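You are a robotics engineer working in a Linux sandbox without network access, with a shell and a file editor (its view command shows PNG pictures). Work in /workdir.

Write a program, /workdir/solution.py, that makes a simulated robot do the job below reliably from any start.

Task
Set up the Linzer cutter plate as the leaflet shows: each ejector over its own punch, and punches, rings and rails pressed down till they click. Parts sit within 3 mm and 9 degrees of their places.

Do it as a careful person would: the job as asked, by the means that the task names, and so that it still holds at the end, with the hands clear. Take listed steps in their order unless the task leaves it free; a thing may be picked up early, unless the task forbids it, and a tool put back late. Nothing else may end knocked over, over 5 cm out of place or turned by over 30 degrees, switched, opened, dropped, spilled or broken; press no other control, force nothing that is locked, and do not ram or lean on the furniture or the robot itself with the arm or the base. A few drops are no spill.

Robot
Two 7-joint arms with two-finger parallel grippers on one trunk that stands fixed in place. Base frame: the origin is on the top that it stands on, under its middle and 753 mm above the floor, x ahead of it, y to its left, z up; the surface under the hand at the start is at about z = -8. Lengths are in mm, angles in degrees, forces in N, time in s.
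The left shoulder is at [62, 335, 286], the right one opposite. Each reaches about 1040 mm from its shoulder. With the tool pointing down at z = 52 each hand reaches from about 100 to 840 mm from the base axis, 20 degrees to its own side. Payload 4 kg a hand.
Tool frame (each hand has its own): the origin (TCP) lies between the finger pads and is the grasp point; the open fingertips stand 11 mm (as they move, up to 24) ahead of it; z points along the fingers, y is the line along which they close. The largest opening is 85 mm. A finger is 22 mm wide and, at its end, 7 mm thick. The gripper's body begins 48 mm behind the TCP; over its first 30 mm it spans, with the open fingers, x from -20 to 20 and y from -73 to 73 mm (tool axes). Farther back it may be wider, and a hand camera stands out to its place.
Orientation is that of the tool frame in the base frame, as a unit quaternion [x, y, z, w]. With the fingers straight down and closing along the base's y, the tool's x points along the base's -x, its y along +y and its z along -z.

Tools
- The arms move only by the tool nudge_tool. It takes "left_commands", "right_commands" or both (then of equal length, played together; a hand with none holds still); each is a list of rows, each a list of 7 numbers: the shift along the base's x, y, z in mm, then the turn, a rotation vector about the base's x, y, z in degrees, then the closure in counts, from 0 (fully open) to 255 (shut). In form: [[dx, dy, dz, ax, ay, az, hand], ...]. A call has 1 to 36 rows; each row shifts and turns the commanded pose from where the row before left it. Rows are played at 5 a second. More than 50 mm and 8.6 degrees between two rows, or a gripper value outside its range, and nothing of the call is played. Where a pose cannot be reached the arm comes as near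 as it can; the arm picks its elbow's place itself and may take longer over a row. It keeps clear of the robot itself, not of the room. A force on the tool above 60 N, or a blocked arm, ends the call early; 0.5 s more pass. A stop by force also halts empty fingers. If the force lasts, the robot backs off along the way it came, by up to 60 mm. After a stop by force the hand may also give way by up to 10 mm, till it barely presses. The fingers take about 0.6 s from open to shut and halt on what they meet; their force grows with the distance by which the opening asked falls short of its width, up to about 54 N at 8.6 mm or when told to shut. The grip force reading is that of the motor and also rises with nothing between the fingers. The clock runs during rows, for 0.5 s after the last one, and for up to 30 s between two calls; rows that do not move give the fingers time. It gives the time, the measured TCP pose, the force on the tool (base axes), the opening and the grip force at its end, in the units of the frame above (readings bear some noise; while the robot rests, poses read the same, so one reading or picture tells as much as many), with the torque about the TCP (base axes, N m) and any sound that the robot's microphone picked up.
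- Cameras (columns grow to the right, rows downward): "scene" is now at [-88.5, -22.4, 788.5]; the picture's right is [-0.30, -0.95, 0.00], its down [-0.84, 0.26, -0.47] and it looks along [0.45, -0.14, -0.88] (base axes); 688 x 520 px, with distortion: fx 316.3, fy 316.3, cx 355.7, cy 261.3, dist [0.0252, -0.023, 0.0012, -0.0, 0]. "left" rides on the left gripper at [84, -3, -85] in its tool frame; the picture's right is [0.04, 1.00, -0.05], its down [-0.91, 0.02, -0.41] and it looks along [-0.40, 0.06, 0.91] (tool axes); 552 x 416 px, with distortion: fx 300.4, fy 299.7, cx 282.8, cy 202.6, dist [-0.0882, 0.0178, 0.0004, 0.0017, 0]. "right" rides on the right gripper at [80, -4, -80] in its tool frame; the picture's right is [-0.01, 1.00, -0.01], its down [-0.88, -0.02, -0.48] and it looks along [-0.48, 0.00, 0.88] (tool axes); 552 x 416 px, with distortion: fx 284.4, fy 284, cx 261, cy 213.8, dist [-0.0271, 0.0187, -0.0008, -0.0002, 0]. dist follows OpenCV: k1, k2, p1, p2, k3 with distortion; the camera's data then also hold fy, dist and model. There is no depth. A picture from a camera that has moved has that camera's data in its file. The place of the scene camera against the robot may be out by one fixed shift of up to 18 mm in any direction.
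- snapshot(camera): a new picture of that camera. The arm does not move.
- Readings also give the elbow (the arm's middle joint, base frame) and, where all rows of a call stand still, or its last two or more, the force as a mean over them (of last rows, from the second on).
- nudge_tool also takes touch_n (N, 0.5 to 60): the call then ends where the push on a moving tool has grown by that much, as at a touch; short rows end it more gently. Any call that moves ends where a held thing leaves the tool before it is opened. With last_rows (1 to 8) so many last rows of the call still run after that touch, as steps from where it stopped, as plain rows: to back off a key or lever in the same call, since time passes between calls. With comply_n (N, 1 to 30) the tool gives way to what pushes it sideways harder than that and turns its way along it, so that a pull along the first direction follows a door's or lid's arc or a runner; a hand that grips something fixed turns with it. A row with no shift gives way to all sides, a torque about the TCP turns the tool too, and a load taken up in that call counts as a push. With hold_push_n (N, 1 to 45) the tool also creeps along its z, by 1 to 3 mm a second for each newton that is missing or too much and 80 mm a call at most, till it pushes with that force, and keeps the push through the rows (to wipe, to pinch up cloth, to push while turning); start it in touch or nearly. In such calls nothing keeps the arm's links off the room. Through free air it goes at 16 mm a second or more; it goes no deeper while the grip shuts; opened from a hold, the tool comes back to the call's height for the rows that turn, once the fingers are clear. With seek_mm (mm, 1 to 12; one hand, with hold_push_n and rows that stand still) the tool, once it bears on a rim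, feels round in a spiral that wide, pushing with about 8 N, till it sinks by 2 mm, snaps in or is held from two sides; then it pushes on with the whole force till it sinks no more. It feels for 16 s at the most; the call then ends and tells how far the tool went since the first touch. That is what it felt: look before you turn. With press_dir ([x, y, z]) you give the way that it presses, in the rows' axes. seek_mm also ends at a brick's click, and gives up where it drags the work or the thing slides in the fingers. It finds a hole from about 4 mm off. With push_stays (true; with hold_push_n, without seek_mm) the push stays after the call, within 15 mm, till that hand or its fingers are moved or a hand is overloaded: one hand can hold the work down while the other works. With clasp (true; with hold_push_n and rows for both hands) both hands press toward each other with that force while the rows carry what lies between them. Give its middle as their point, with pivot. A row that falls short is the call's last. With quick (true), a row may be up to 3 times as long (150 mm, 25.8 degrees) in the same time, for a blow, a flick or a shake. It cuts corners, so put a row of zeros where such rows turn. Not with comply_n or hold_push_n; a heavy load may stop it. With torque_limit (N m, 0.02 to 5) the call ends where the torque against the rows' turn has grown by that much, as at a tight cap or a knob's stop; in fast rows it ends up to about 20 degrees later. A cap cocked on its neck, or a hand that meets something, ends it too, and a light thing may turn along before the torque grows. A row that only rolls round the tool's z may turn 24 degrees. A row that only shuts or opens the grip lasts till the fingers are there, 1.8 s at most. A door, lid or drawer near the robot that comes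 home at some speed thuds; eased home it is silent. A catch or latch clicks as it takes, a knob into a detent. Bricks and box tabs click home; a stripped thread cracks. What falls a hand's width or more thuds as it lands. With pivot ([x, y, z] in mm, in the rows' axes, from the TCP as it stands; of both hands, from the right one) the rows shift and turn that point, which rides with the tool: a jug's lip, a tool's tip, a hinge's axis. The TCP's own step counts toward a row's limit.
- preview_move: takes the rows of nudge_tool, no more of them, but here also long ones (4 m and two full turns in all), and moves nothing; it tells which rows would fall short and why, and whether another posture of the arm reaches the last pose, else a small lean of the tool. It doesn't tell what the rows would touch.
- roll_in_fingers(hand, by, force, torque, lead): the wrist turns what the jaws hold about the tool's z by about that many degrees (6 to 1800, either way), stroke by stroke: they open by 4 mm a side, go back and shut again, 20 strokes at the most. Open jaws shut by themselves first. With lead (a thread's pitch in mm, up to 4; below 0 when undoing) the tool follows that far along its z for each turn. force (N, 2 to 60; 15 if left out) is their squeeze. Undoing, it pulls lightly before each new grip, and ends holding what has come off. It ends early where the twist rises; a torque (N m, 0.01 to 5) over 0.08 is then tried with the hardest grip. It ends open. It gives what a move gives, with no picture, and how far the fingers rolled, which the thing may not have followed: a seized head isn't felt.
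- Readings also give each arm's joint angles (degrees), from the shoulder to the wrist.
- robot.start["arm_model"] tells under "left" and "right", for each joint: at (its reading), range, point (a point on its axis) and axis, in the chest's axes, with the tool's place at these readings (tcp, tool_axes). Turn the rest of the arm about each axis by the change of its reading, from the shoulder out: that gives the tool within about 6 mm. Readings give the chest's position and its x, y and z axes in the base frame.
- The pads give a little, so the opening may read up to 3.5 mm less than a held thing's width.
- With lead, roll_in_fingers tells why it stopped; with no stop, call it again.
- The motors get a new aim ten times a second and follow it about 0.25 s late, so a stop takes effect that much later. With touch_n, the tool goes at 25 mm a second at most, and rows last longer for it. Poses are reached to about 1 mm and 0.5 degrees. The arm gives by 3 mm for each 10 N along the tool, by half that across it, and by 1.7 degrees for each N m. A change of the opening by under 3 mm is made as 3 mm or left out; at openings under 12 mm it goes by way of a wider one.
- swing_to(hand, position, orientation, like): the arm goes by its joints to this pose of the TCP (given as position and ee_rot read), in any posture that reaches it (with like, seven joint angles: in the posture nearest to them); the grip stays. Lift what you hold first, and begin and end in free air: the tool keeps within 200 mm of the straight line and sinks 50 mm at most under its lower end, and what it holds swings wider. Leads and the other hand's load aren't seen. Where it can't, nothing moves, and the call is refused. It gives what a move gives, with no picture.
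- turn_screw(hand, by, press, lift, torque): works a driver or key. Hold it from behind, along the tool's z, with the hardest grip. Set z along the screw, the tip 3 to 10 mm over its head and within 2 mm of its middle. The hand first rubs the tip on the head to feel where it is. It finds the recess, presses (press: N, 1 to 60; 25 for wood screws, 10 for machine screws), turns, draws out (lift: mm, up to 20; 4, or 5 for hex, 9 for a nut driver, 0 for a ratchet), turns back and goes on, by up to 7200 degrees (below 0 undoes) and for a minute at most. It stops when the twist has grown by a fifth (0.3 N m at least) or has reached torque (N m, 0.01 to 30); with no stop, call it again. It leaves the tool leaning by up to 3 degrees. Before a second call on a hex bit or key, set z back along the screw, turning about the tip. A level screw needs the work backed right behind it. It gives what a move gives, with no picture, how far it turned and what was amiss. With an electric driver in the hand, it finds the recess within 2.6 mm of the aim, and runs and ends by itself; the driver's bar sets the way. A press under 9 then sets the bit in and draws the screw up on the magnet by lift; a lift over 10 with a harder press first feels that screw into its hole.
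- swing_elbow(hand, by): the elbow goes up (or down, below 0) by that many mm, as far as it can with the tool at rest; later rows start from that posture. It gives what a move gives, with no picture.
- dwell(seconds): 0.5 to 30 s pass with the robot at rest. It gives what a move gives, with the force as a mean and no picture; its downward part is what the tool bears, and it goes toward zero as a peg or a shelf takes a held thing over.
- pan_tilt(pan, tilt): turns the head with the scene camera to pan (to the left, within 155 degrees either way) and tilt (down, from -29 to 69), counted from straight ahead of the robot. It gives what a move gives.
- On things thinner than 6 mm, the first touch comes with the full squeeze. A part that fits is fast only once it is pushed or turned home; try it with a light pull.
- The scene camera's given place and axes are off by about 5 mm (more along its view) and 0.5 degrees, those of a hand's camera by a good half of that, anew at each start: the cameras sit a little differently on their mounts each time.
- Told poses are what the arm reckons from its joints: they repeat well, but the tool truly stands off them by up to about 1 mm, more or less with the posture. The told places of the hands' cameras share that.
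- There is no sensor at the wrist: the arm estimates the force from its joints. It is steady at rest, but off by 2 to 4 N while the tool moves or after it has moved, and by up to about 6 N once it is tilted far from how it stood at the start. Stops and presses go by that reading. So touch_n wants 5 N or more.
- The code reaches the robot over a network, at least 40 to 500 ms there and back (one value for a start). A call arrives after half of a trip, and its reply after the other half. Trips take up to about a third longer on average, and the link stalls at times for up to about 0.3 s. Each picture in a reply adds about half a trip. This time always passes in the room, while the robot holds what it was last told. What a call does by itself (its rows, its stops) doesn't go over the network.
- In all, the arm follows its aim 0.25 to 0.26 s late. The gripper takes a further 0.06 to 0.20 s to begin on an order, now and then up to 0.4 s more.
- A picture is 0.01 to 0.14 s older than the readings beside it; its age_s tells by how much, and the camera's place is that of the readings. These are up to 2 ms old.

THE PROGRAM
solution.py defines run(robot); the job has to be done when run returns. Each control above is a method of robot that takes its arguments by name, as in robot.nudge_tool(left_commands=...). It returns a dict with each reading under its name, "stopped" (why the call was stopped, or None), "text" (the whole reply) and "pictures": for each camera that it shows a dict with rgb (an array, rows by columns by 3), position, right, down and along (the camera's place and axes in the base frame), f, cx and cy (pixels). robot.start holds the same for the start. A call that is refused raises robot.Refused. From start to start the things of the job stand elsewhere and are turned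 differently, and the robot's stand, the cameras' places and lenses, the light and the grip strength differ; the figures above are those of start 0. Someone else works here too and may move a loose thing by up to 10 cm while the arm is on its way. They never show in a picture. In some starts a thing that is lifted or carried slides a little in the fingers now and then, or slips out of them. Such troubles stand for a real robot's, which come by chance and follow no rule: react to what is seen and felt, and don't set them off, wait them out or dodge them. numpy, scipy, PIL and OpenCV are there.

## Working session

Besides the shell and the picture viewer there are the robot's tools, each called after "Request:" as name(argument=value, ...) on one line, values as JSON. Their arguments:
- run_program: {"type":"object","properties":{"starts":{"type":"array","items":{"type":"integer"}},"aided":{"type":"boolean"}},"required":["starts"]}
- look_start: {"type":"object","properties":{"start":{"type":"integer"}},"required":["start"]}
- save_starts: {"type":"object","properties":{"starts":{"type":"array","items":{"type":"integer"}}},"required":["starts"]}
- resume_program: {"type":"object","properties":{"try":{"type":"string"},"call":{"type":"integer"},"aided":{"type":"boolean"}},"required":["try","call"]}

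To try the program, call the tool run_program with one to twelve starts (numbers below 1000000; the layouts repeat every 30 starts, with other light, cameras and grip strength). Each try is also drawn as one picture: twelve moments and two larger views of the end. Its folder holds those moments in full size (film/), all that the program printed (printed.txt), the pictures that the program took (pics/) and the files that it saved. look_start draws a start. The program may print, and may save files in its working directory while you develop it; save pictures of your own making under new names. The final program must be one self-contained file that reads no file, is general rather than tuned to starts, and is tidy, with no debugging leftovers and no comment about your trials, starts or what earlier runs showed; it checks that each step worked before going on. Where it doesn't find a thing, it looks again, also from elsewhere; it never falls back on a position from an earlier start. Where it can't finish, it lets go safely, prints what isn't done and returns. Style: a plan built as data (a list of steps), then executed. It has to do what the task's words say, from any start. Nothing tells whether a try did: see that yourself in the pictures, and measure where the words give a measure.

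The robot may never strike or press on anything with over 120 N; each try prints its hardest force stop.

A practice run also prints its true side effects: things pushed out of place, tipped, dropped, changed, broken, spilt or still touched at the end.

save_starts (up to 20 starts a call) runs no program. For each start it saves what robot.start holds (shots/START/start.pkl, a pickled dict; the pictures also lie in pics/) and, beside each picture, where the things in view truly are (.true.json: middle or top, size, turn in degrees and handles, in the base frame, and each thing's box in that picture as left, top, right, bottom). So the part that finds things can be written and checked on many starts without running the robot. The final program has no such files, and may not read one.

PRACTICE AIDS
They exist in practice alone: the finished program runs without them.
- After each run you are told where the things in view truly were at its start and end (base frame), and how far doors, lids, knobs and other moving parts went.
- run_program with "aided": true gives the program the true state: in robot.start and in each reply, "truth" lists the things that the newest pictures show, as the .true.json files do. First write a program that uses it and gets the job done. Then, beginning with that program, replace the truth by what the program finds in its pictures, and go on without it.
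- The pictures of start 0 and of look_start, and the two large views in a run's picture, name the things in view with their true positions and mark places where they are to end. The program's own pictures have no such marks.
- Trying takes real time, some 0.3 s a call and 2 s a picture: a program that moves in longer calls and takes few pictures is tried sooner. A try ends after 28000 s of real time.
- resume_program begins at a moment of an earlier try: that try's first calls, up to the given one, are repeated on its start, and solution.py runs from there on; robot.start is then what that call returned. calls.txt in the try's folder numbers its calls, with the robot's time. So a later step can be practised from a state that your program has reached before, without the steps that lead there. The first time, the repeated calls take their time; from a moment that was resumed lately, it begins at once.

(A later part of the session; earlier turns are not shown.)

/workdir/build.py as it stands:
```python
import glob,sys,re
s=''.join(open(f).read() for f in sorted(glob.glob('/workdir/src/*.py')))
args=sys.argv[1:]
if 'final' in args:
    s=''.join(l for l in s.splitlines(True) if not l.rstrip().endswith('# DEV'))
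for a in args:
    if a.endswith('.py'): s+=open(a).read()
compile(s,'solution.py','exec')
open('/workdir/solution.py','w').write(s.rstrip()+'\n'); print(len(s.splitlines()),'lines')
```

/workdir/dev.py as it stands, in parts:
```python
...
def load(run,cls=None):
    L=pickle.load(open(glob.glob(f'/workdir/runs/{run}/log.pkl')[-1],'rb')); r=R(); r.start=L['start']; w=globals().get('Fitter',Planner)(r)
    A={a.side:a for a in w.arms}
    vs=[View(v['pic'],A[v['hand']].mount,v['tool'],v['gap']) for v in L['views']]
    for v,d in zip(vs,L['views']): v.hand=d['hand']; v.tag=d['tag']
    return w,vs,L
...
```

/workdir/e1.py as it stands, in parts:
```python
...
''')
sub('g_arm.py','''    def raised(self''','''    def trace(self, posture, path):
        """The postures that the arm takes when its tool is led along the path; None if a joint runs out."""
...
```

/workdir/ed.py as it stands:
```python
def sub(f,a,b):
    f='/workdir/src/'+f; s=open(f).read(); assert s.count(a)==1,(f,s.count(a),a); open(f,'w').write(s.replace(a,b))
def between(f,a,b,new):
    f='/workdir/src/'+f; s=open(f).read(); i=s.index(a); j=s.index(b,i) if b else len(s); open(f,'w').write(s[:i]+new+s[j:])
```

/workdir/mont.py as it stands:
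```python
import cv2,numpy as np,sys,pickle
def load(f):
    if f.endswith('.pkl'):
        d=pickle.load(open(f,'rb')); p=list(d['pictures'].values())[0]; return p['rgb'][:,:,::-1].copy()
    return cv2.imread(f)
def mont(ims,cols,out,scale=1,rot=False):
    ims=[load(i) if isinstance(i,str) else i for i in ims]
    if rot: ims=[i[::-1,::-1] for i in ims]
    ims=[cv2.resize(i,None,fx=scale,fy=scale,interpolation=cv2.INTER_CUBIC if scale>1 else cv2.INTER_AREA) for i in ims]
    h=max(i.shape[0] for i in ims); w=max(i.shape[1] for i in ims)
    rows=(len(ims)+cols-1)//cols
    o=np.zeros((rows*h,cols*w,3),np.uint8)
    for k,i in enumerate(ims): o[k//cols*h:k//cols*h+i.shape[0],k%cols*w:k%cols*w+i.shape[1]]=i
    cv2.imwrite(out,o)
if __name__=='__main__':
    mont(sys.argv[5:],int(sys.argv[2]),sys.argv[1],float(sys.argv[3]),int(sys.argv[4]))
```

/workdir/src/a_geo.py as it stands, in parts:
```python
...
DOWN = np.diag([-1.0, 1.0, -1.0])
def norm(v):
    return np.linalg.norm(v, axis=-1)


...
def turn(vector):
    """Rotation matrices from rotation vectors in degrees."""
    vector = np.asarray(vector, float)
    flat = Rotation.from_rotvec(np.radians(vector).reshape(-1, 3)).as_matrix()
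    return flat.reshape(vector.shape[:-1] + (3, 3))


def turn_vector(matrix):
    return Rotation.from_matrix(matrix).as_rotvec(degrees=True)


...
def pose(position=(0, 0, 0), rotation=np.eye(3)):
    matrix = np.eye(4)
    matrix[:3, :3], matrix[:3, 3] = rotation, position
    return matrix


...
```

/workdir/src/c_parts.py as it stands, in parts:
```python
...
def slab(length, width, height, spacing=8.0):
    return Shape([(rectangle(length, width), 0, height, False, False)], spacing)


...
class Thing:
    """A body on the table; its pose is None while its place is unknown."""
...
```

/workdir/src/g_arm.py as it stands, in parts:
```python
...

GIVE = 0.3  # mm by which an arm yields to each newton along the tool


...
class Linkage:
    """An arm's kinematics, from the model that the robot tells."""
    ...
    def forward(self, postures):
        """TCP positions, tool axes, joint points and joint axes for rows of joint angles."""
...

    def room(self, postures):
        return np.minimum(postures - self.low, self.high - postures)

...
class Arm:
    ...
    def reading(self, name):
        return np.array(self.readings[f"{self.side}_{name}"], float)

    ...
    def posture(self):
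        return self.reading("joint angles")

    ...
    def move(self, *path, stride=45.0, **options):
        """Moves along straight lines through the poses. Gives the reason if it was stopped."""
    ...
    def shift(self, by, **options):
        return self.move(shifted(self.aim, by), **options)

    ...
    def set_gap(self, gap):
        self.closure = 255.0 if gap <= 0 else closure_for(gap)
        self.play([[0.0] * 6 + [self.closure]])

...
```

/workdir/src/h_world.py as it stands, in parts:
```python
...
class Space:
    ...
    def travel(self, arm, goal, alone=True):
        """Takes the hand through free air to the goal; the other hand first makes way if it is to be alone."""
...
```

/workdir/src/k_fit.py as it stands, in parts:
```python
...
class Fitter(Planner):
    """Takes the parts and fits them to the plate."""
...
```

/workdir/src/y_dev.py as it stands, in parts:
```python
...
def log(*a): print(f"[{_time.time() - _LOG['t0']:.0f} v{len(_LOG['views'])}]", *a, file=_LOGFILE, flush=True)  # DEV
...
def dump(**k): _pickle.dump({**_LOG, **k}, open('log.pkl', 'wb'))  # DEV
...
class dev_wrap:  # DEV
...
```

```bash
cd /workdir && cat dev.py | head -60; cat > t8.py <<'E'
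from dev import *
import pickle,re
data=[]
for run in ('016_start1','016_start8','015_start8'):
    L=pickle.load(open(f'runs/{run}/log.pkl','rb'))
    txt=open(f'runs/{run}/log.txt').read()
    st=pickle.load(open(f'shots/{run.split("start")[1]}/start.pkl','rb'))
    lk={s:Linkage(st['arm_model'][s],np.array(st['chest position'])) for s in ('left','right')}
    for side,q0,rows,opt,q1,stopped,clock in L['moves']:
        if opt.get('hold_push_n')==45 and not stopped:
            m=re.search(r"\} %s \[.*?\] F \[(.*?)\]"%re.escape(str(clock)),txt)
            F=np.array(m.group(1).split(),float)
            data.append((lk[side],q0,q1,F,side))
            tcp,tool,pts,ax=(v[0] for v in lk[side].forward(q1[None]))
            t0,R0=(v[0] for v in lk[side].forward(q0[None])[:2])
            tau=(np.cross(ax,tcp+22*tool[:,2]-pts)@F)/1000
            print(side,q0.round(),'dq',(q1-q0).round(1),'tau',tau.round(1),'F',F,'dx',(tcp-t0).round(1),'rot',turn_vector(tool@R0.T).round(1))
pickle.dump([(d[1],d[2],d[3],d[4]) for d in data],open('/tmp/press.pkl','wb'))
E
python3 t8.py
```

```text
import os
os.environ['OMP_NUM_THREADS']=os.environ['OPENBLAS_NUM_THREADS']='1'
OFFLINE=1
import pickle,glob,sys,time
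for _f in sorted(glob.glob('/workdir/src/*.py')): exec(compile(open(_f).read(),_f,'exec'))
from mont import mont
np.set_printoptions(precision=2,suppress=True,linewidth=170)
def draw(view,items,centre=None,half=60,scale=4):
    im=view.rgb[:,:,::-1].copy(); im[view.free==0]=im[view.free==0]//2+np.uint8([40,0,0])
    o=np.zeros(2)
    if centre is not None:
        o=view.project(np.array(centre,float)).round()-half
        im=cv2.warpAffine(im,np.c_[np.eye(2),-o],(2*half,2*half))
    im=cv2.resize(im,None,fx=scale,fy=scale,interpolation=cv2.INTER_CUBIC)
    for k,(sh,at) in enumerate(items):
        i,px,n,l=view.edges(sh,at)
        for p in ((px-o+.5)*scale-.5).round().astype(int):
            if abs(p).max()<1e4: cv2.circle(im,(int(p[0]),int(p[1])),1 if scale>2 else 0,[(0,255,0),(255,0,255),(0,255,255),(255,255,0)][k%4],-1)
    return im
def qpose(p,q): return pose(p,Rotation.from_quat(q).as_matrix())
import json
class R: pass
def load(run,cls=None):
    L=pickle.load(open(glob.glob(f'/workdir/runs/{run}/log.pkl')[-1],'rb')); r=R(); r.start=L['start']; w=globals().get('Fitter',Planner)(r)
    A={a.side:a for a in w.arms}
    vs=[View(v['pic'],A[v['hand']].mount,v['tool'],v['gap']) for v in L['views']]
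    for v,d in zip(vs,L['views']): v.hand=d['hand']; v.tag=d['tag']
    return w,vs,L
def truth(s):
    out={}
    for f in glob.glob(f'/workdir/shots/{s}/pics/*.true.json'):
        for t in json.load(open(f))['things']: out[(t['name'],tuple(t['centre']))]=t
    return list(out.values())
def state(f):
    r=R(); w=dev_load(sorted(glob.glob('/workdir/runs/'+f))[-1],r); return w
def views_of(run):
    L=pickle.load(open(glob.glob(f'/workdir/runs/{run}/log.pkl')[-1],'rb')); M=dict(zip(('left','right'),L['mounts']))
    class Lazy:
        def __getitem__(s,k): v=L['views'][k]; return View(v['pic'],M[v['hand']],v['tool'],v['gap'])
    return Lazy(),L
left [ 36.  34.  -9. 113.   9.  34.  75.] dq [ 0.   0.2  0.   0.   0.2 -0.1 -0.2] tau [ -0.  -15.3  -1.4  -0.8  -0.3   3.9  -0. ] F [-8.7  8.  45.3] dx [ 0.2  0.4 -1.4] rot [0.1 0.  0. ]
left [ 49.  38.  -0. 103.   0.  40. -89.] dq [ 0.3  0.1  0.2  0.1  0.  -0.3 -0.1] tau [  0.1 -17.3  -0.6  -1.   -0.    4.6  -0. ] F [-9.3 10.7 45.2] dx [-0.3 -0.7 -1.2] rot [ 0.  -0.2 -0. ]
right [ 62.  34.  33. 118. -31.  37. -45.] dq [-0.4 -0.1 -0.5  0.5 -0.4 -1.   0.6] tau [  0.2 -13.4   2.5  -0.6   1.    3.3   0. ] F [-9.2 -6.6 45.4] dx [ 0.5 -0.2 -1.5] rot [ 0.3 -0.4  0.1]
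right [ 76.  45.  38.  97. -34.  50. -98.] dq [-0.7  0.3 -0.5 -0.1 -0.4 -0.7  0.5] tau [ -0.3 -18.7   5.5  -5.    1.    2.   -0. ] F [-4.2 -6.2 44.9] dx [ 4.   1.1 -3.1] rot [ 0.4 -0.2 -0.1]
left [ 30.  42. -31. 102.  30.  44.  60.] dq [ 0.5  0.9  0.8  0.2  1.1 -2.2 -0.7] tau [  0.  -12.9  -3.4  -6.5   0.2  -0.7   0. ] F [ 1.2 -1.5 28.5] dx [ 4.1 -5.2 -8.9] rot [-0.9 -0.6 -0.1]
left [ 29.  42. -31. 102.  30.  44.  60.] dq [ 0.2  0.4  0.1 -0.6  0.   0.6  0. ] tau [ -1.  -17.   -3.5  -2.6  -0.6   3.5  -0. ] F [-5.2  9.5 44.6] dx [ 1.2 -0.6 -1.2] rot [0.4 0.1 0.1]
left [55. 43.  0. 90. -0. 46. 82.] dq [-0.5  0.8 -0.5  0.   0.2 -2.3  0.1] tau [ -1.1 -22.1   0.7  -8.6   0.4   0.5  -0. ] F [ 0.1  3.4 43.3] dx [ 5.9 -7.1 -7. ] rot [-1.3 -0.7 -0.1]
left [  57.   42.   20.   95.  -18.   47. -118.] dq [-0.2  0.2 -0.1  0.1 -0.2 -0.3  0.3] tau [ -0.3 -17.9   2.4  -1.1   1.1   4.8   0. ] F [-10.5  11.1  44.3] dx [ 0.6  0.5 -2.2] rot [-0.1  0.  -0. ]
left [ 47.  35. -12. 110.  11.  36.  24.] dq [ 0.4  0.2  0.3  0.2  0.3 -0.2 -0.5] tau [ -0.2 -16.   -1.5  -0.7  -0.3   4.3  -0. ] F [-6.9 11.1 45.9] dx [-0.8  1.3 -2.3] rot [ 0.3 -0.1  0.1]
left [ 52.  56. -24.  66.  22.  62.  14.] dq [ 0.4  0.1  0.4  0.   0.2 -0.5 -0.3] tau [ -1.7 -23.2  -2.7  -5.1  -0.1   4.5   0. ] F [-3.6 13.3 43.8] dx [ 0.7 -2.2 -1.8] rot [-0.2 -0.5  0. ]
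left [68. 63.  6. 46. -6. 71. 27.] dq [ 0.1  0.6  0.  -1.   0.3  0.3 -0.4] tau [ -1.  -26.9   1.   -7.4   0.6   4.5   0. ] F [-4.3 13.4 44.9] dx [ 1.3 -2.9 -1.9] rot [ 0.  -0.3  0.1]
right [  25.   25.    2.  133.   -2.   22. -127.] dq [-0.6  1.4  0.   0.  -0.4 -2.1  1. ] tau [ -2.6 -12.    3.3  -4.7   1.   -0.4  -0. ] F [ 3.5 -7.9 39.4] dx [ 6.6 -0.6 -7.3] rot [ 0.3 -0.6  0. ]
right [  14.   24.    6.  137.   -7.   20. -107.] dq [-1.6  1.7 -0.9 -0.9 -0.8 -0.8  1.4] tau [ -1.5 -10.    2.   -4.8   0.5  -1.   -0. ] F [ 3.  -4.8 33.6] dx [ 7.3 -1.  -6.7] rot [ 0.4  0.1 -0.1]
right [  15.   24.    8.  137.   -9.   20. -105.] dq [-1.6  1.3 -0.9 -0.3 -0.9 -1.7  1.5] tau [ -1.3 -13.2   1.9  -7.    0.3  -1.7  -0. ] F [ 4.5 -3.8 43.3] dx [ 7.5 -1.8 -5.8] rot [ 0.3 -0.7 -0.1]
right [  5.  24.  14. 138. -17.  20. -81.] dq [-0.5  0.4 -0.3 -0.1 -0.9 -0.6  0.8] tau [ 0.2 -9.4  0.2 -1.4  0.1  1.3  0. ] F [-4.1  1.1 38.3] dx [ 2.9 -0.7 -1.8] rot [ 0.1 -0.4 -0.3]
left [62. 68. -1. 33.  1. 78. 28.] dq [ 0.   0.2  0.  -0.2  0.2 -0.2 -0.1] tau [ -0.8 -26.6  -0.1  -5.9   0.4   6.6   0. ] F [-8.5 18.3 44.9] dx [ 1.7 -0.9 -1.4] rot [-0.1 -0.3  0.1]
right [-37.  42. -71. 144.  68.  43.   1.] dq [ 2.  -0.2  1.1 -0.1  0.2 -1.4 -1.2] tau [ 3.6 -3.1 -9.6 -3.4 -1.4 -5.3 -0. ] F [-6.4 15.3 44.4] dx [-0.3  9.5 -1.6] rot [0.7 0.1 0.1]
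left [63. 53. -0. 67.  0. 59. 27.] dq [ 0.   0.3  0.  -0.3  0.3 -0.2 -0.2] tau [ -1.7 -24.3   1.   -5.8   0.8   4.3  -0. ] F [-3.5 13.  45. ] dx [ 2.3 -1.5 -1.8] rot [-0.1 -0.3  0. ]
```

```bash
cd /workdir && cat >> t8.py <<'E'
from scipy.optimize import nnls
A=[];b=[];Az=[]
for lk,q0,q1,F,side in data:
    tcp,tool,pts,ax=(v[0] for v in lk.forward(q1[None]))
    t0,R0=(v[0] for v in lk.forward(q0[None])[:2])
    F=F-[0,0,3]
    Jv=np.cross(ax,tcp-pts); tau=(np.cross(ax,tcp+22*tool[:,2]-pts)@F)/1000
    M=np.c_[Jv*np.pi/180,ax*5].T*tau   # per deg/Nm
    A.append(M[[0,1,3,4,5]]); Az.append(M[2]); b.append(np.r_[(tcp-t0)[:2],5*turn_vector(tool@R0.T)])
AA=np.vstack(A);bb=np.concatenate(b)
c,r=nnls(AA,bb); print(c.round(4).tolist(),r,norm(bb))
for G in ([[1,1,1,1,1,1,1]],[[1,1,1,1,0,0,0],[0,0,0,0,1,1,1]],[[1,1,0,0,0,0,0],[0,0,1,1,0,0,0],[0,0,0,0,1,0,0],[0,0,0,0,0,1,1]]):
    G=np.array(G).T; g,r=nnls(AA@G,bb); print(g.round(4).tolist(),r)
c=G@g
for a,z,y in zip(A,Az,b): print((a@c).round(1),y.round(1),(z@c).round(1))
E
python3 t8.py | tail -23
```

```text
left [63. 53. -0. 67.  0. 59. 27.] dq [ 0.   0.3  0.  -0.3  0.3 -0.2 -0.2] tau [ -1.7 -24.3   1.   -5.8   0.8   4.3  -0. ] F [-3.5 13.  45. ] dx [ 2.3 -1.5 -1.8] rot [-0.1 -0.3  0. ]
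[0.0404, 0.0268, 0.0621, 0.0779, 0.2284, 0.1154, 65.9317] 10.486782095711957 24.655852090340744
[0.0346] 16.217974747910397
[0.046, 0.1562] 11.659100284482983
[0.0308, 0.0703, 0.2422, 0.1229] 10.55615631192275
[-0.8  0.2  0.2 -0.  -0. ] [0.2 0.4 0.6 0.1 0.2] 3.2
[-0.9  0.5  0.1  0.3 -0.1] [-0.3 -0.7  0.  -0.8 -0.2] 4.0
[-0.5 -0.5  0.5  0.6  0.4] [ 0.5 -0.2  1.6 -1.8  0.7] 2.6
[ 3.9  1.3  1.9 -2.1  0.2] [ 4.   1.1  2.1 -0.8 -0.3] 6.1
[ 3.  -5.3 -3.5 -2.7 -0.3] [ 4.1 -5.2 -4.4 -3.2 -0.5] 4.5
[ 0.3 -0.9 -0.4 -1.1  0.1] [ 1.2 -0.6  1.9  0.6  0.4] 4.6
[ 5.2 -5.3 -4.3 -3.7 -0. ] [ 5.9 -7.1 -6.7 -3.6 -0.5] 8.0
[ 0.1  1.6  0.3  0.2 -0.3] [ 0.6  0.5 -0.4  0.2 -0.1] 4.6
[-0.7  0.7  0.4 -0.1  0. ] [-0.8  1.3  1.6 -0.6  0.4] 3.4
[ 1.4 -1.6 -1.6 -1.3  0.4] [ 0.7 -2.2 -0.8 -2.4  0.1] 8.5
[ 2.6 -2.3 -2.7 -2.1 -0.1] [ 1.3 -2.9  0.2 -1.5  0.6] 11.4
[ 5.4 -0.3  0.5 -3.6 -0.3] [ 6.6 -0.6  1.4 -3.2  0.2] 2.4
[ 5.3 -0.6  0.  -3.6 -0.2] [ 7.3 -1.   2.   0.3 -0.5] 2.0
[ 7.7 -0.1  0.3 -5.3 -0.3] [ 7.5 -1.8  1.7 -3.3 -0.6] 2.7
[ 1.   0.3  0.3 -1.   0.1] [ 2.9 -0.7  0.5 -1.8 -1.3] 1.4
[ 1.1 -0.3 -1.1 -1.1  0.1] [ 1.7 -0.9 -0.4 -1.3  0.3] 11.1
[ 1.3  7.8  5.2 -1.2  1. ] [-0.3  9.5  3.6  0.4  0.3] 1.9
[ 3.2 -1.4 -1.7 -2.2 -0. ] [ 2.3 -1.5 -0.3 -1.6  0.2] 9.0
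```

```bash
cd /workdir && python3 - <<'E'
from ed import *
sub('g_arm.py','''GIVE = 0.3  # mm by which an arm yields to each newton along the tool
''','''GIVE = np.array([0.035, 0.029, 0.065, 0.075, 0.15, 0.15, 0.15])  # degrees by which each joint yields to 1 N m
''')
sub('g_arm.py','''    def room(self, postures):''','''    def pressing(self, posture, tool, force):
        """The pose to aim at so that the yielding arm stays at the tool pose and pushes straight down."""
        tcp, _, points, axes = (v[0] for v in self.forward(posture[None]))
        bends = -GIVE * force * np.cross(axes, tcp - points)[:, 2] / 1000
        return pose(tool[:3, 3] + np.radians(bends) @ np.cross(axes, tcp - points), turn(bends @ axes) @ tool[:3, :3])

    def room(self, postures):''')
E
cat > x2.py <<'E'

def run(robot):
    robot = dev_wrap(robot); w = Fitter(robot); out = []
    w.floor = 0; w.plate = Thing('plate', slab(240, 140, 28), pose([357, -18, 0], turn(-90 * Z)))
    try:
        for arm, spots in ((w.arms[0], [(320, 190, 0), (330, 95, 90), (330, -128, 180), (350, -380, 200), (330, 440, 30)]), (w.arms[1], [(350, -330, 0), (330, -128, 90), (330, 95, 180), (320, 250, 150), (310, 360, 120)])):
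            for x, y, a in spots:
                goal = pose([x, y, 75], turn(Z * a) @ DOWN)
                try:
                    w.travel(arm, goal); arm.set_gap(0)
                except Trouble as t:
                    print(t); continue
                arm.shift(-60 * Z, stride=3, touch_n=7)
                start, lead = arm.tool, 0
                for wanted in (12, 22, 31, 39, 46, 50):
                    lead += wanted - arm.reading('force')[2]
                    aim = arm.linkage.pressing(arm.posture, start, lead)
                    stopped = arm.move(aim, stride=3)
                    out.append(dict(side=arm.side, aim=aim, tool=arm.tool, q=arm.posture, F=arm.reading('force'), M=arm.reading('moment'), stopped=stopped, start=start))
                    log('P', arm.side, x, y, wanted, round(lead), 'F', arm.reading('force'), 'drift', (arm.tool - start)[:3, 3], 'lead', (aim - arm.tool)[:3, 3], stopped)
                    if stopped: break
                arm.move(start, stride=6); arm.move(goal)
    finally:
        _pickle.dump(out, open('press.pkl', 'wb'))
E
python3 build.py x2.py
```

```text
1861 lines
```

Request:
run_program(starts=[1], aided=true)

```text
start 1: the program ran to its end; ended at 183 s after 104 calls; force stops 0; side effects: none; picture: runs/017_start1/film.png
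truly, at the start (base frame, mm): star ejector middle [386.0, 337.0, 20.0], turned 65.0 degrees; heart ejector middle [240.0, 388.0, 20.0], turned -94.0 degrees; diamond ejector middle [411.0, 280.0, 20.0], turned 77.0 degrees; star punch middle [254.0, 280.0, 27.0], turned -130.0 degrees; fluted ring middle [315.0, -217.0, 27.0], turned -133.0 degrees; heart punch middle [465.0, 191.0, 24.0], turned -92.0 degrees; fluted ring middle [201.0, -233.0, 22.0], turned 21.0 degrees; diamond punch middle [230.0, 200.0, 23.0], turned 171.0 degrees; fluted ring middle [182.0, -133.0, 14.0], turned 29.0 degrees; roller rail middle [415.0, -274.0, 21.0], turned -104.0 degrees; roller rail middle [277.0, -352.0, 21.0], turned 74.0 degrees; cutter plate leaflet middle [600.0, -20.0, 136.0], turned -90.0 degrees; ring board middle [354.0, -293.0, 6.0], turned -90.0 degrees; punch board middle [359.0, 257.0, 6.0], turned -90.0 degrees; cutter plate middle [357.0, -18.0, 14.0], turned -90.0 degrees
truly, at the end (base frame, mm): star ejector middle [380.0, 338.0, 20.0], turned 66.0 degrees; heart ejector middle [234.0, 386.0, 20.0], turned -93.0 degrees; diamond ejector middle [407.0, 282.0, 20.0], turned 79.0 degrees; star punch middle [250.0, 279.0, 27.0], turned -129.0 degrees; fluted ring middle [316.0, -216.0, 27.0], turned -133.0 degrees; heart punch middle [463.0, 203.0, 20.0], turned -91.0 degrees; fluted ring middle [183.0, -238.0, 14.0], turned 3.0 degrees; diamond punch middle [228.0, 198.0, 23.0], turned 174.0 degrees; fluted ring middle [182.0, -133.0, 14.0], turned 29.0 degrees; roller rail middle [415.0, -274.0, 21.0], turned -104.0 degrees; punch board middle [356.0, 258.0, 6.0], turned -89.0 degrees; cutter plate middle [351.0, -15.0, 14.0], turned -90.0 degrees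; cutter plate leaflet middle [600.0, -20.0, 136.0], turned -90.0 degrees
the left hand cannot reach there
the right hand cannot reach there
```

```bash
cd /workdir && grep " P " runs/017_start1/log.txt | cut -c1-200 | sed 's/  */ /g' | cut -d' ' -f4-
```

```text
left 320 190 12 11 F [ 0.7 -1. 2.9] drift [-0.2 0.3 0. ] lead [-0.68 0.32 -0.56] None
left 320 190 22 30 F [ 2.4 -1.1 5.6] drift [-1.8 1.4 -0.3] lead [-0.66 0.35 -1.25] None
left 320 190 31 55 F [ 2.6 -2.2 7.8] drift [-3.7 2.6 -0.3] lead [-0.86 0.65 -2.56] None
left 320 190 39 86 F [ 3.9 -2.4 10.5] drift [-4.7 3.6 -0.1] lead [-2.18 1.21 -4.25] None
left 320 190 46 122 F [ 3.8 -2.3 15.2] drift [-7.7 5.6 0. ] lead [-1.84 1.08 -6.06] None
left 320 190 50 157 F [ 5.1 -2.2 20.5] drift [-8.2 5.9 0. ] lead [-3.83 2.41 -7.61] None
left 330 95 12 11 F [ 0.7 -1.5 2.7] drift [-1.1 0.7 0. ] lead [-0.02 0.36 -0.92] None
left 330 95 22 30 F [ 1.2 -1.1 5.3] drift [-2.8 2.7 -0.1] lead [-0.33 0.26 -2.46] None
left 330 95 31 56 F [ 2.6 -2.7 9. ] drift [-3.7 3.5 0. ] lead [-1.86 1.76 -4.61] None
left 330 95 39 86 F [ 5.3 -5.7 13.5] drift [-4. 3.9 0. ] lead [-4.71 4.29 -7.12] None
left 330 95 46 118 F [ 2.9 -4.5 22. ] drift [-7. 6.7 -0.1] lead [-4.89 4.5 -9.63] None
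left 330 95 50 146 F [ 4.5 -6.1 25. ] drift [-7. 6.8 -0.1] lead [ -7.12 6.48 -11.54] None
left 330 -128 12 10 F [ 1.3 -1.1 4.2] drift [-0.1 0.2 0. ] lead [-1.12 1.54 -2.01] None
left 330 -128 22 28 F [ 3.3 -2.7 7.1] drift [-0.7 1.4 -0.1] lead [-2.75 3.5 -5.53] None
left 330 -128 31 52 F [ 4.3 -4.8 14.2] drift [-1.7 3.1 -0.2] lead [ -4.73 5.97 -10.23] None
left 330 -128 39 76 F [ 6.7 -7.8 19.7] drift [-2.9 4. -0.2] lead [ -6.51 9.26 -15.14] None
left 330 -128 46 103 F [ 5.9 -8. 27.8] drift [-4.6 6.7 -0.2] lead [ -8.03 11.09 -20.27] None
left 330 -128 50 125 F [ 6.1 -7.8 34.4] drift [-6.4 8.9 -0.2] lead [ -8.87 12.43 -24.31] None
left 330 440 12 11 F [ 1. 0.9 -0.2] drift [-0.9 0.3 0. ] lead [-0.1 -0.55 -0.55] None
left 330 440 22 34 F [2.7 1.8 5. ] drift [-1.1 0. 0. ] lead [-1.8 -0.74 -1.61] None
left 330 440 31 60 F [4.6 1.7 6.7] drift [-1.9 -0.4 -0.1] lead [-3.15 -0.92 -2.73] None
left 330 440 39 92 F [5.7 2.7 8.8] drift [-3.2 -0.8 -0.1] lead [-4.7 -1.2 -4.26] None
left 330 440 46 129 F [ 8.3 2.8 13.5] drift [-3.7 -0.9 -0.2] lead [-7.25 -1.84 -5.85] None
left 330 440 50 166 F [ 9.9 2.2 18.1] drift [-4.5 -1.2 0.1] lead [-9.37 -2.29 -7.8 ] None
right 350 -330 12 11 F [-1.4 0.6 -0.1] drift [-0.8 0.2 -0.1] lead [-0.23 -0.03 -0.4 ] None
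right 350 -330 22 33 F [-0.4 0.2 3.3] drift [-1.9 1. -0.1] lead [-1.24 -0.49 -1.42] None
right 350 -330 31 60 F [1.5 1. 7.5] drift [-2.2 1. -0.2] lead [-3.44 -0.12 -2.56] None
right 350 -330 39 92 F [ 0.1 0.7 11.7] drift [-6.3 2. -0.2] lead [-2.26 -0.68 -3.98] None
right 350 -330 46 126 F [ 2.6 1.2 13.1] drift [-6.4 2.1 -0.3] lead [-4.86 -0.51 -5.24] None
right 350 -330 50 163 F [ 1.8 1.5 19.4] drift [-10.7 2.1 -0.2] lead [-4.15 0.11 -7. ] None
right 330 -128 12 11 F [-0.9 1.6 2.7] drift [-0.5 -0.2 -0.1] lead [-0.73 -0.6 -0.73] None
right 330 -128 22 31 F [0.4 0.2 4.8] drift [-1.1 -1.2 -0.3] lead [-2.2 -0.95 -1.91] None
right 330 -128 31 57 F [2.8 2.4 7.9] drift [-2.2 -2. -0.3] lead [-3.85 -1.95 -3.74] None
right 330 -128 39 88 F [ 4.1 3.4 12. ] drift [-3.4 -2.9 0. ] lead [-5.86 -3.18 -6.19] None
right 330 -128 46 122 F [ 5.7 4.7 16.2] drift [-4.7 -3.8 -0.4] lead [-7.89 -4.49 -8.02] None
right 330 -128 50 156 F [ 8.2 5.7 23.5] drift [-6.6 -4.8 -0.1] lead [ -9.54 -5.82 -10.63] None
right 330 95 12 11 F [0.6 1.5 2.5] drift [-0.7 -1.1 -0.2] lead [-0.51 -0.87 -1.83] None
right 330 95 22 30 F [0.7 3.6 8.3] drift [-1.4 -2.2 -0.4] lead [-1.98 -3.32 -5.21] None
right 330 95 31 53 F [ 2. 6.9 13.4] drift [-2.1 -3.4 0.1] lead [-3.73 -6.11 -9.81] None
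right 330 95 39 79 F [ 3.2 8.7 18.7] drift [-3.1 -5. -0.2] lead [ -5.54 -9.04 -14.11] None
right 330 95 46 106 F [ 3.2 8.8 28.5] drift [-4.6 -6.8 -0.3] lead [ -7.01 -12.1 -18.79] None
right 330 95 50 128 F [ 4.3 11.1 32. ] drift [-5. -7.7 0. ] lead [ -8.77 -14.64 -22.73] None
right 320 250 12 11 F [1.2 2.6 3.8] drift [-0.4 0.2 -0.1] lead [-0.73 -2.68 -3.29] None
right 320 250 22 30 F [ 1.6 3.6 10.9] drift [-1.6 -1.9 -0.3] lead [-1.4 -4.68 -8.59] None
right 320 250 31 50 F [ 2.4 3.3 17.6] drift [-3. -4.5 0.1] lead [ -1.95 -6.5 -14.91] None
right 320 250 39 71 F [ 2.8 6.2 24.3] drift [-3.5 -5.6 0. ] lead [ -3.42 -9.68 -20.85] None
right 320 250 46 93 F [-0.2 2.9 33.3] drift [-5.4 -8.5 -0.2] lead [ -3.63 -11.51 -26.89] None
right 320 250 50 109 F [ 1.6 7.5 36.8] drift [-5.5 -8.6 -0.2] lead [ -4.92 -14.62 -31.29] None
```

```bash
cd /workdir && cat > t9.py <<'E'
from dev import *
from scipy.optimize import nnls
st=pickle.load(open(f'shots/1/start.pkl','rb'))
lk={s:Linkage(st['arm_model'][s],np.array(st['chest position'])) for s in ('left','right')}
A=[];b=[]
def row(side,q,F,M):
    tcp,tool,pts,ax=(v[0] for v in lk[side].forward(q[None]))
    Jv=np.cross(ax,tcp-pts); tau=Jv@F/1000+ax@M
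    return np.c_[np.c_[Jv*np.pi/180,ax*5].T*tau, np.r_[F[0],F[1],0,0,0,0], np.r_[0,0,F[2],0,0,0], np.r_[0,0,0,5*M]]
for d in pickle.load(open('runs/017_start1/press.pkl','rb')):
    A.append(row(d['side'],d['q'],d['F'],d['M'])); b.append(np.r_[(d['tool']-d['aim'])[:3,3],5*turn_vector(d['tool'][:3,:3]@d['aim'][:3,:3].T)])
n=len(A)
for q0,q1,F,side in pickle.load(open('/tmp/press.pkl','rb')):
    tcp,tool=(v[0] for v in lk[side].forward(q1[None])[:2]); t0,R0=(v[0] for v in lk[side].forward(q0[None])[:2])
    F=F-[0,0,3]
    A.append(row(side,q1,F,np.cross(tool[:,2]*0.022,F))[[0,1,3,4,5]]); b.append(np.r_[(tcp-t0)[:2],5*turn_vector(tool@R0.T)])
AA=np.vstack(A);bb=np.concatenate(b)
c,r=nnls(AA,bb); print(c.round(4).tolist(),r,norm(bb),len(bb))
for a,y in list(zip(A,b))[5:n:6]+list(zip(A,b))[n::2]: print((a@c).round(1),y.round(1))
E
python3 t9.py
```

```text
[0.0, 0.0667, 0.0679, 0.0524, 0.2782, 0.1992, 0.0, 0.0, 0.2634, 0.8874] 20.8954878203384 111.15142568821013 378
[ 4.9 -3.2  8.  -2.2 -4.5 -0.4] [ 3.8 -2.4  7.6 -2.2 -6.  -0.6]
[ 7.4 -7.4 11.9 -7.1 -8.1  0.8] [ 7.1 -6.5 11.5 -8.  -6.9 -0.4]
[  9.2 -12.5  23.7 -11.8  -9.   -0.1] [  8.9 -12.4  24.3 -13.7 -10.5  -1.3]
[ 9.1  1.4  7.8  1.6 -8.1 -0.1] [ 9.4  2.3  7.8  2.8 -8.8 -1.3]
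[ 3.3  0.3  7.   0.3 -4.3 -0.8] [ 4.2 -0.1  7.   1.9 -6.3 -1.9]
[ 9.7  5.7 11.   6.7 -9.  -1.8] [ 9.5  5.8 10.6  8.9 -9.9 -0.1]
[ 8.1 14.6 22.  13.5 -9.2 -0.4] [  8.8  14.6  22.7  14.1 -10.5  -0.2]
[ 5.  14.6 31.  13.9 -5.  -0.7] [ 4.9 14.6 31.3 14.7 -5.7  1. ]
[-0.3  0.4  0.7 -0.2  0. ] [0.2 0.4 0.6 0.1 0.2]
[-1.   0.6  1.6  1.7  0.5] [ 0.5 -0.2  1.6 -1.8  0.7]
[ 3.9 -5.6 -4.5 -4.4 -0.5] [ 4.1 -5.2 -4.4 -3.2 -0.5]
[ 5.7 -6.6 -6.2 -5.4 -0.2] [ 5.9 -7.1 -6.7 -3.6 -0.5]
[-0.1  0.8  1.  -0.5  0. ] [-0.8  1.3  1.6 -0.6  0.4]
[ 2.5 -3.2 -3.4 -2.5 -0.3] [ 1.3 -2.9  0.2 -1.5  0.6]
[ 6.1 -0.2 -0.2 -5.5  0.1] [ 7.3 -1.   2.   0.3 -0.5]
[ 1.5  0.6  0.8 -1.6  0. ] [ 2.9 -0.7  0.5 -1.8 -1.3]
[ 1.   9.   8.3 -0.5  0.3] [-0.3  9.5  3.6  0.3  0.3]
```

```bash
cd /workdir && for r in 016_start1 016_start8; do grep -B4 "refused" runs/$r/log.txt | grep -v "TROUBLE" | cut -c1-330 | sed 's/  */ /g' | head -24; grep -c "travel by joints" runs/$r/log.txt; grep -c "travel [lr]" runs/$r/log.txt; done; grep "preview" runs/016_start*/log.txt | cut -c1-250
```

```text
[410 v32] grip diamond punch tilt 0 seat right cost 1.5 w 17.2 open 31.2 z [ 0. -0. -1.] x [ 0.91 -0.4 0. ] goal [356. -93. 13.]
[414 v32] travel right [257.64 163.16 93.82] 15 [67. 40. -0. 90. -2. 46. 20.] [-21. 6. -37. -1. 34. 6. -27.] 0.0
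[416 v33] preview right hand would fall short: row 6, 7, 8, 9, 10, 11, 12, 13, 14, 15, 16 (row 6: the arm would meet the other arm; short by 60.0 mm and 11.0 degrees; another posture of the arm reaches the last pose)
[416 v33] travel by joints right [259.33 202.99 99.07] 34 [ 46. 47. -37. 89. 32. 52. -7.] [ 44. 48. -42. 89. -141. -46. -12.] (array([ 97., 49., 52., 92., -54., 54., -121.]), True)
[417 v33] refused it found no way there; nothing moved
--
[905 v67] travel left [ 192.57 -233.5 109.4 ] 24 [ 43. 44. -45. 111. -87. -22. -71.] [ 1. -0. 1. 0. 1. 1. -1.] 1.0
[906 v68] inspect ring left {'ring': (0.68, 1.97)} moved [-0.68 0.24 0.7 ] [0.7, 0.66]
[906 v68] grip ring tilt 19 seat left cost 8.5 w 49.5 open 63.5 z [-0.18 -0.02 -0.98] x [-0.98 -0.07 0.18] goal [356. -92. 13.]
[907 v68] travel by joints left [ 208.69 -231.81 85.5 ] 38 [ 44. 44. -44. 111. -87. -21. -72.] [ 70. 50. -0. 71. -12. 61. 112.] None
[909 v68] refused it found no way there; nothing moved
[909 v68] grip ring tilt 19 seat left cost 8.5 w 49.5 open 63.5 z [-0.18 -0.02 -0.98] x [-0.98 -0.07 0.18] goal [356. -92. 13.]
[909 v68] travel by joints left [ 181.96 -218.36 107.26] 33 [ 28. 38. -74. 98. -122. -45. -36.] [ 69. 52. 0. 65. -15. 75. -48.] (array([ 44., 81., -93., 63., -115., -96., 86.]), True)
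[910 v68] refused it found no way there; nothing moved
[911 v68] grip ring tilt 19 seat left cost 8.5 w 49.5 open 63.5 z [-0.18 -0.02 -0.98] x [-0.98 -0.07 0.18] goal [356. -92. 13.]
[911 v68] travel by joints left [ 177.46 -238.15 107.26] 33 [ 27. 36. -80. 90. -129. -54. -29.] [ 69. 45. -0. 81. -22. 52. -90.] (array([ 36., 76., -88., 80., -113., -75., 31.]), True)
[912 v68] refused it found no way there; nothing moved
[913 v68] grip ring tilt 19 seat left cost 8.5 w 49.5 open 63.5 z [-0.18 -0.02 -0.98] x [-0.98 -0.07 0.18] goal [356. -92. 13.]
[913 v68] travel by joints left [ 183.14 -249.2 107.26] 38 [ 28. 34. -85. 77. -133. -67. -23.] [ 71. 41. -0. 88. -20. 39. -121.] (array([ 37., 67., -77., 87., -113., -62., -3.]), True)
[914 v68] refused it found no way there; nothing moved
--
[930 v70] inspect ring left {'ring': (0.68, 1.97)} moved [ 0.16 -0.2 -0.22] [0.69, 0.67]
[931 v70] grip ring tilt 19 seat left cost 8.2 w 49.5 open 63.5 z [-0.18 -0.05 -0.98] x [-0.98 -0.07 0.19] goal [356. -92. 13.]
[931 v70] travel by joints left [ 208.96 -230.09 85.2 ] 22 [ 58. 57. -29. 61. 10. 78. -55.] [ 69. 49. -0. 74. -13. 58. 114.] (array([ 44., 63., -57., 73., 42., 66., 78.]), True)
20
88
[304 v29] closed heart punch 24.5 expected 24.4 F [ 1.8 -1.1 -1.3] 29.6
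[306 v29] travel by joints right [346.8 60.34 72.71] 37 [ 14. 44. 29. 105. -22. 67. 14.] [ 29. 54. 0. 140. 43. -70. 12.] None
[312 v29] reply right swing {} 277.9 [ 458.9 -423. 326.8] F [-1.6 0. -2. ] gap 23.9 []
[315 v29] reply right swing {} 280.5 [ 580.8 -372.3 400.2] F [-0.3 2.5 -1.4] gap 23.9 []
[315 v29] refused it found no way there; nothing moved
18
99
runs/016_start1/log.txt:[416 v33] preview right hand would fall short: row 6, 7, 8, 9, 10, 11, 12, 13, 14, 15, 16 (row 6: the arm would meet the other arm; short by 60.0 mm and 11.0 degrees; another posture of the arm reaches the last pose)
```

```bash
cd /workdir && grep -B9 -A5 -E "TROUBLE.*(slipped|clear way)" runs/016_start8/log.txt | cut -c1-250 | sed 's/  */ /g'
```

```text
[149 v14] travel left [172.49 56.02 102.46] 21 [ 67. 31. 0. 113. -0. 56. -0.] [ 5. -0. 6. 0. -3. -0. 4.] 0.0
[150 v15] detour
[150 v15] travel by joints left [390. 120. 229.04] 9 [ 72. 30. 6. 114. -3. 56. 3.] [ 80. 25. 67. 104. -25. 67. 63.] (array([ 42., 16., 12., 103., -4., 61., 39.]), False)
[153 v15] reply left swing {} 110.3 [390.1 119.9 229. ] F [-0.4 1.4 2.1] gap 85.2 []
[154 v15] detour
[154 v15] travel by joints left [390. 120. 229.04] 23 [ 77. 24. 63. 104. -23. 66. 60.] [ 80. 26. 67. 104. -25. 67. -118.] (array([ 84., 56., 106., 105., -53., 95., -86.]), True)
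[157 v15] reply left swing {} 115.7 [390. 120.2 228.7] F [-0.5 0.9 1.3] gap 85.2 []
[160 v15] reply left swing {} 119.3 [390. 120.2 228.7] F [1.5 0. 1.6] gap 85.2 []
[163 v15] reply left swing {} 123.3 [390.3 120. 229.1] F [0. 0.8 0. ] gap 85.2 []
[164 v15] TROUBLE the left hand has no clear way
[164 v15] grip star punch tilt 2 seat left cost 1.7 w 24.1 open 38.1 z [-0.03 -0.01 -1. ] x [-1. -0.06 0.03] goal [ 335. -212. 12.]
[167 v15] travel left [169.25 42.55 102.46] 18 [ 57. 29. 0. 117. -16. 50. -28.] [12. 0. 16. 1. -8. 3. 9.] 1.0
[173 v16] travel left [201.52 43.38 102.46] 27 [ 75. 17. -0. 142. 67. 13. 77.] [-2. 0. -3. -0. 1. 1. -1.] 2.0
[175 v17] inspect star punch left {'star punch': (0.68, 1.76), 'heart punch': (0.46, 0.56), 'diamond punch': (0.54, 0.92)} moved [-0.26 -0.27 -0.65] [0.72, 0.64]
[175 v17] ends star punch 1 [0.19877198328746473, None]
--
[247 v21] travel right [ 237.42 -262.84 91.12] 14 [ 13. 27. 0. 129. -6. 48. -6.] [ 3. -0. 5. 0. -2. 0. 3.] 1.0
[248 v22] inspect heart punch right {'heart punch': (0.69, 1.66), 'diamond punch': (0.49, 0.7)} moved [-0.37 -0.4 0.09] [0.79, 0.6]
[248 v22] ends heart punch 90 [0.03860369954462928, None]
[250 v22] grip heart punch tilt 90 lay right cost 9.2 w 24.4 open 38.4 z [-0.26 -0.01 -0.96] x [ 0.96 0.03 -0.26] goal [ 246. -675. 23.]
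[253 v22] travel right [ 252.06 -252.32 73.92] 3 [ 16. 25. 0. 135. -7. 35. -8.] [ 3. -0. 4. -0. -3. 1. 3.] 0.0
[254 v23] standoff 0.71 303 [-0.3 -0.28 -0.19] [ 234.35 -253.11 11.33]
[257 v23] reply right 6 {'touch_n': 12} 222.2 [ 240.7 -253.2 30.6] F [-0.4 -0.6 -2.1] gap 38.8 []
[258 v23] closed heart punch 24.5 expected 24.4 F [-0.6 -1.2 -1.5] 29.9
[263 v23] reply right 25 {} 227.4 [ 331.6 -356.2 82.2] F [-0.8 1.7 -2.5] gap 0.0 ['stopped in row 10 (right hand): the held thing left the tool; the commanded pose is now the measured one']
[263 v23] TROUBLE the heart punch slipped out
[268 v23] travel right [ 314.88 -345.98 177.17] 9 [ -5. 4. 0. 131. -2. 45. -118.] [30. -1. 31. 1. -2. -0. 3.] 1.0
[272 v24] travel right [ 331.61 -367.59 177.17] 16 [ -8. 7. 0. 126. 0. 48. 3.] [19. -0. 20. 1. -2. -0. 3.] 2.0
[276 v25] travel right [ 341.96 -342.3 177.17] 16 [ -1. 7. 0. 127. 2. 46. 116.] [ 7. -0. 7. -0. -1. 0. 1.] 3.0
[277 v26] assign heart punch [ 357. -328. 24.] 0.68 1.6 []
[278 v26] grip heart punch tilt 91 stand right cost 20.6 w 24.4 open 33.4 z [-0.7 0.17 -0.7 ] x [-0.68 0.16 0.72] goal [ 410. -495. 12.]
--
[400 v37] grip diamond punch tilt 90 stand left cost 4.8 w 27.8 open 41.8 z [ 0.34 0.37 -0.87] x [-0.59 -0.64 -0.5 ] goal [440. 15. 11.]
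[404 v37] travel left [ 382.48 -121.82 77.01] 24 [69. 56. 0. 69. 28. 72. 51.] [ 4. 0. 8. 0. -7. -2. 5.] 0.0
[405 v38] standoff 0.73 295 [0. 0.06 0. ] [404.92 -97.51 22.73]
[408 v38] reply left 7 {'touch_n': 12} 373.8 [ 397.7 -105.4 38.5] F [0.8 0.1 1.6] gap 41.5 []
[410 v38] closed diamond punch 27.6 expected 27.8 F [-0.7 2.3 2.8] 29.6
[412 v38] detour
[412 v38] travel by joints left [390. 120. 229.04] 11 [71. 55. 8. 71. 22. 68. 56.] [ 80. 26. 67. 104. -25. 67. 129.] (array([ 32., 16., -0., 103., 0., 61., 101.]), False)
[416 v38] HEARD in swing_to ['heard: thud']
[416 v38] reply left swing {} 379.9 [412. 31.3 162.6] F [-0.4 -1.2 2.6] gap 0.0 ['heard: thud', 'stopped (left hand): the held thing left the tool; the commanded pose is now the measured one']
[416 v38] TROUBLE the diamond punch slipped out
[420 v38] travel left [410.42 48.71 187.73] 6 [ 66. 26. 32. 101. -9. 53. 127.] [-6. -1. -8. -0. 5. -0. -5.] 1.0
[424 v39] travel left [409.68 29.87 187.73] 16 [40. 32. 0. 86. -0. 69. -1.] [ 30. 7. 50. 1. -28. 6. 25.] 0.0
[425 v40] travel by joints left [426.37 38.66 187.73] 16 [ 70. 39. 50. 87. -28. 76. 24.] [ 54. 28. 30. 97. -24. 58. -96.] (array([ 78., 46., 78., 98., -53., 78., -70.]), True)
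[428 v40] reply left swing {} 395.5 [418.4 36.4 183. ] F [0.2 1.1 2.2] gap 85.2 []
[431 v40] reply left swing {} 399.5 [426.3 38.6 187.7] F [ 2.6 -0.3 0.1] gap 85.2 []
--
[732 v65] travel right [333.86 -42.19 82.04] 36 [ 38. 31. -0. 115. -18. 35. -76.] [ 23. 3. 32. 1. -24. 9. 23.] 0.0
[733 v66] standoff 0.86 581 [ 0.04 0.02 -0.06] [327.73 -34.1 19.75]
[733 v66] reply right 1 {} 671.9 [333.5 -42.1 81.8] F [-0.3 -0.9 -3.4] gap 55.2 ['stops so far: 2']
[734 v66] reply right 2 {} 672.9 [331.9 -39.7 67.3] F [-0.9 -0.1 -1.8] gap 55.2 ['stops so far: 2']
[736 v66] reply right 7 {'touch_n': 12} 674.9 [329. -35.7 37.7] F [ 1.2 1.4 -2.6] gap 55.2 ['stops so far: 2']
[737 v66] reply right 1 {} 676.6 [329.1 -35.5 37.7] F [ 1.3 1.3 -2.5] gap 41.5 ['stops so far: 2']
[737 v66] closed diamond ejector 41.5 expected 41.6 F [ 1.3 1.3 -2.5] 29.7
[739 v66] reply right 4 {} 678.0 [328.7 -35.8 69.7] F [ 0. -1.1 -3.9] gap 41.5 ['stops so far: 2']
[741 v66] reply right 12 {} 679.9 [ 360.8 -197.2 95.2] F [ 0.4 0.9 -2.2] gap 5.3 ['stops so far: 2', 'stopped in row 6 (right hand): the held thing left the tool; the commanded pose is now the measured one']
[741 v66] TROUBLE the diamond ejector slipped out
[742 v66] reply right 1 {} 681.0 [ 360.6 -197.1 95.2] F [ 0.3 0.2 -2.1] gap 16.7 ['stops so far: 2']
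[743 v66] reply right 6 {} 682.8 [ 368.8 -202. 155.5] F [ 0.5 0.7 -3.1] gap 16.7 ['stops so far: 2']
[745 v66] reply right 1 {} 684.4 [ 369. -202.1 154.3] F [ 0.6 1. -2.8] gap 85.2 ['stops so far: 2']
[747 v66] reply right 11 {} 687.4 [ 343.4 -197.7 177.6] F [ 0.7 0.4 -3.4] gap 85.2 ['stops so far: 2']
[747 v66] travel right [ 343.57 -198.32 177.17] 10 [ 24. 11. 0. 122. -2. 47. -118.] [ 49. 5. 60. 1. -17. 3. 21.] 0.0
```

```bash
cd /workdir && cat mont.py; python3 -c "
import cv2,numpy as np
ims=[cv2.imread(f'shots/{s}/pics/000_scene.png') for s in (1,8,27,29)]
cv2.imwrite('v/m.png',np.vstack([np.hstack(ims[:2]),np.hstack(ims[2:])]))
"; head -5 lst.txt | cut -c1-250
```

```text
import cv2,numpy as np,sys,pickle
def load(f):
    if f.endswith('.pkl'):
        d=pickle.load(open(f,'rb')); p=list(d['pictures'].values())[0]; return p['rgb'][:,:,::-1].copy()
    return cv2.imread(f)
def mont(ims,cols,out,scale=1,rot=False):
    ims=[load(i) if isinstance(i,str) else i for i in ims]
    if rot: ims=[i[::-1,::-1] for i in ims]
    ims=[cv2.resize(i,None,fx=scale,fy=scale,interpolation=cv2.INTER_CUBIC if scale>1 else cv2.INTER_AREA) for i in ims]
    h=max(i.shape[0] for i in ims); w=max(i.shape[1] for i in ims)
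    rows=(len(ims)+cols-1)//cols
    o=np.zeros((rows*h,cols*w,3),np.uint8)
    for k,i in enumerate(ims): o[k//cols*h:k//cols*h+i.shape[0],k%cols*w:k%cols*w+i.shape[1]]=i
    cv2.imwrite(out,o)
if __name__=='__main__':
    mont(sys.argv[5:],int(sys.argv[2]),sys.argv[1],float(sys.argv[3]),int(sys.argv[4]))
--- 0 [543.6, -26.2, 280.1] [412.8, -440.8, 274.1] [-17.4, 61.7]
   punch board [333, 81, -1] [242, 242, 12] -91.0 0 [-8, 5] slr
   ring board [366, -495, -1] [242, 242, 12] -78.0 0 [-8, 5] slr
   diamond ejector [364, 132, 12] [42, 42, 15] 151.0 0 [5, 19] slr
   heart ejector [202, 33, 8] [42, 42, 15] 32.0 29 [-12, 28] slr
```

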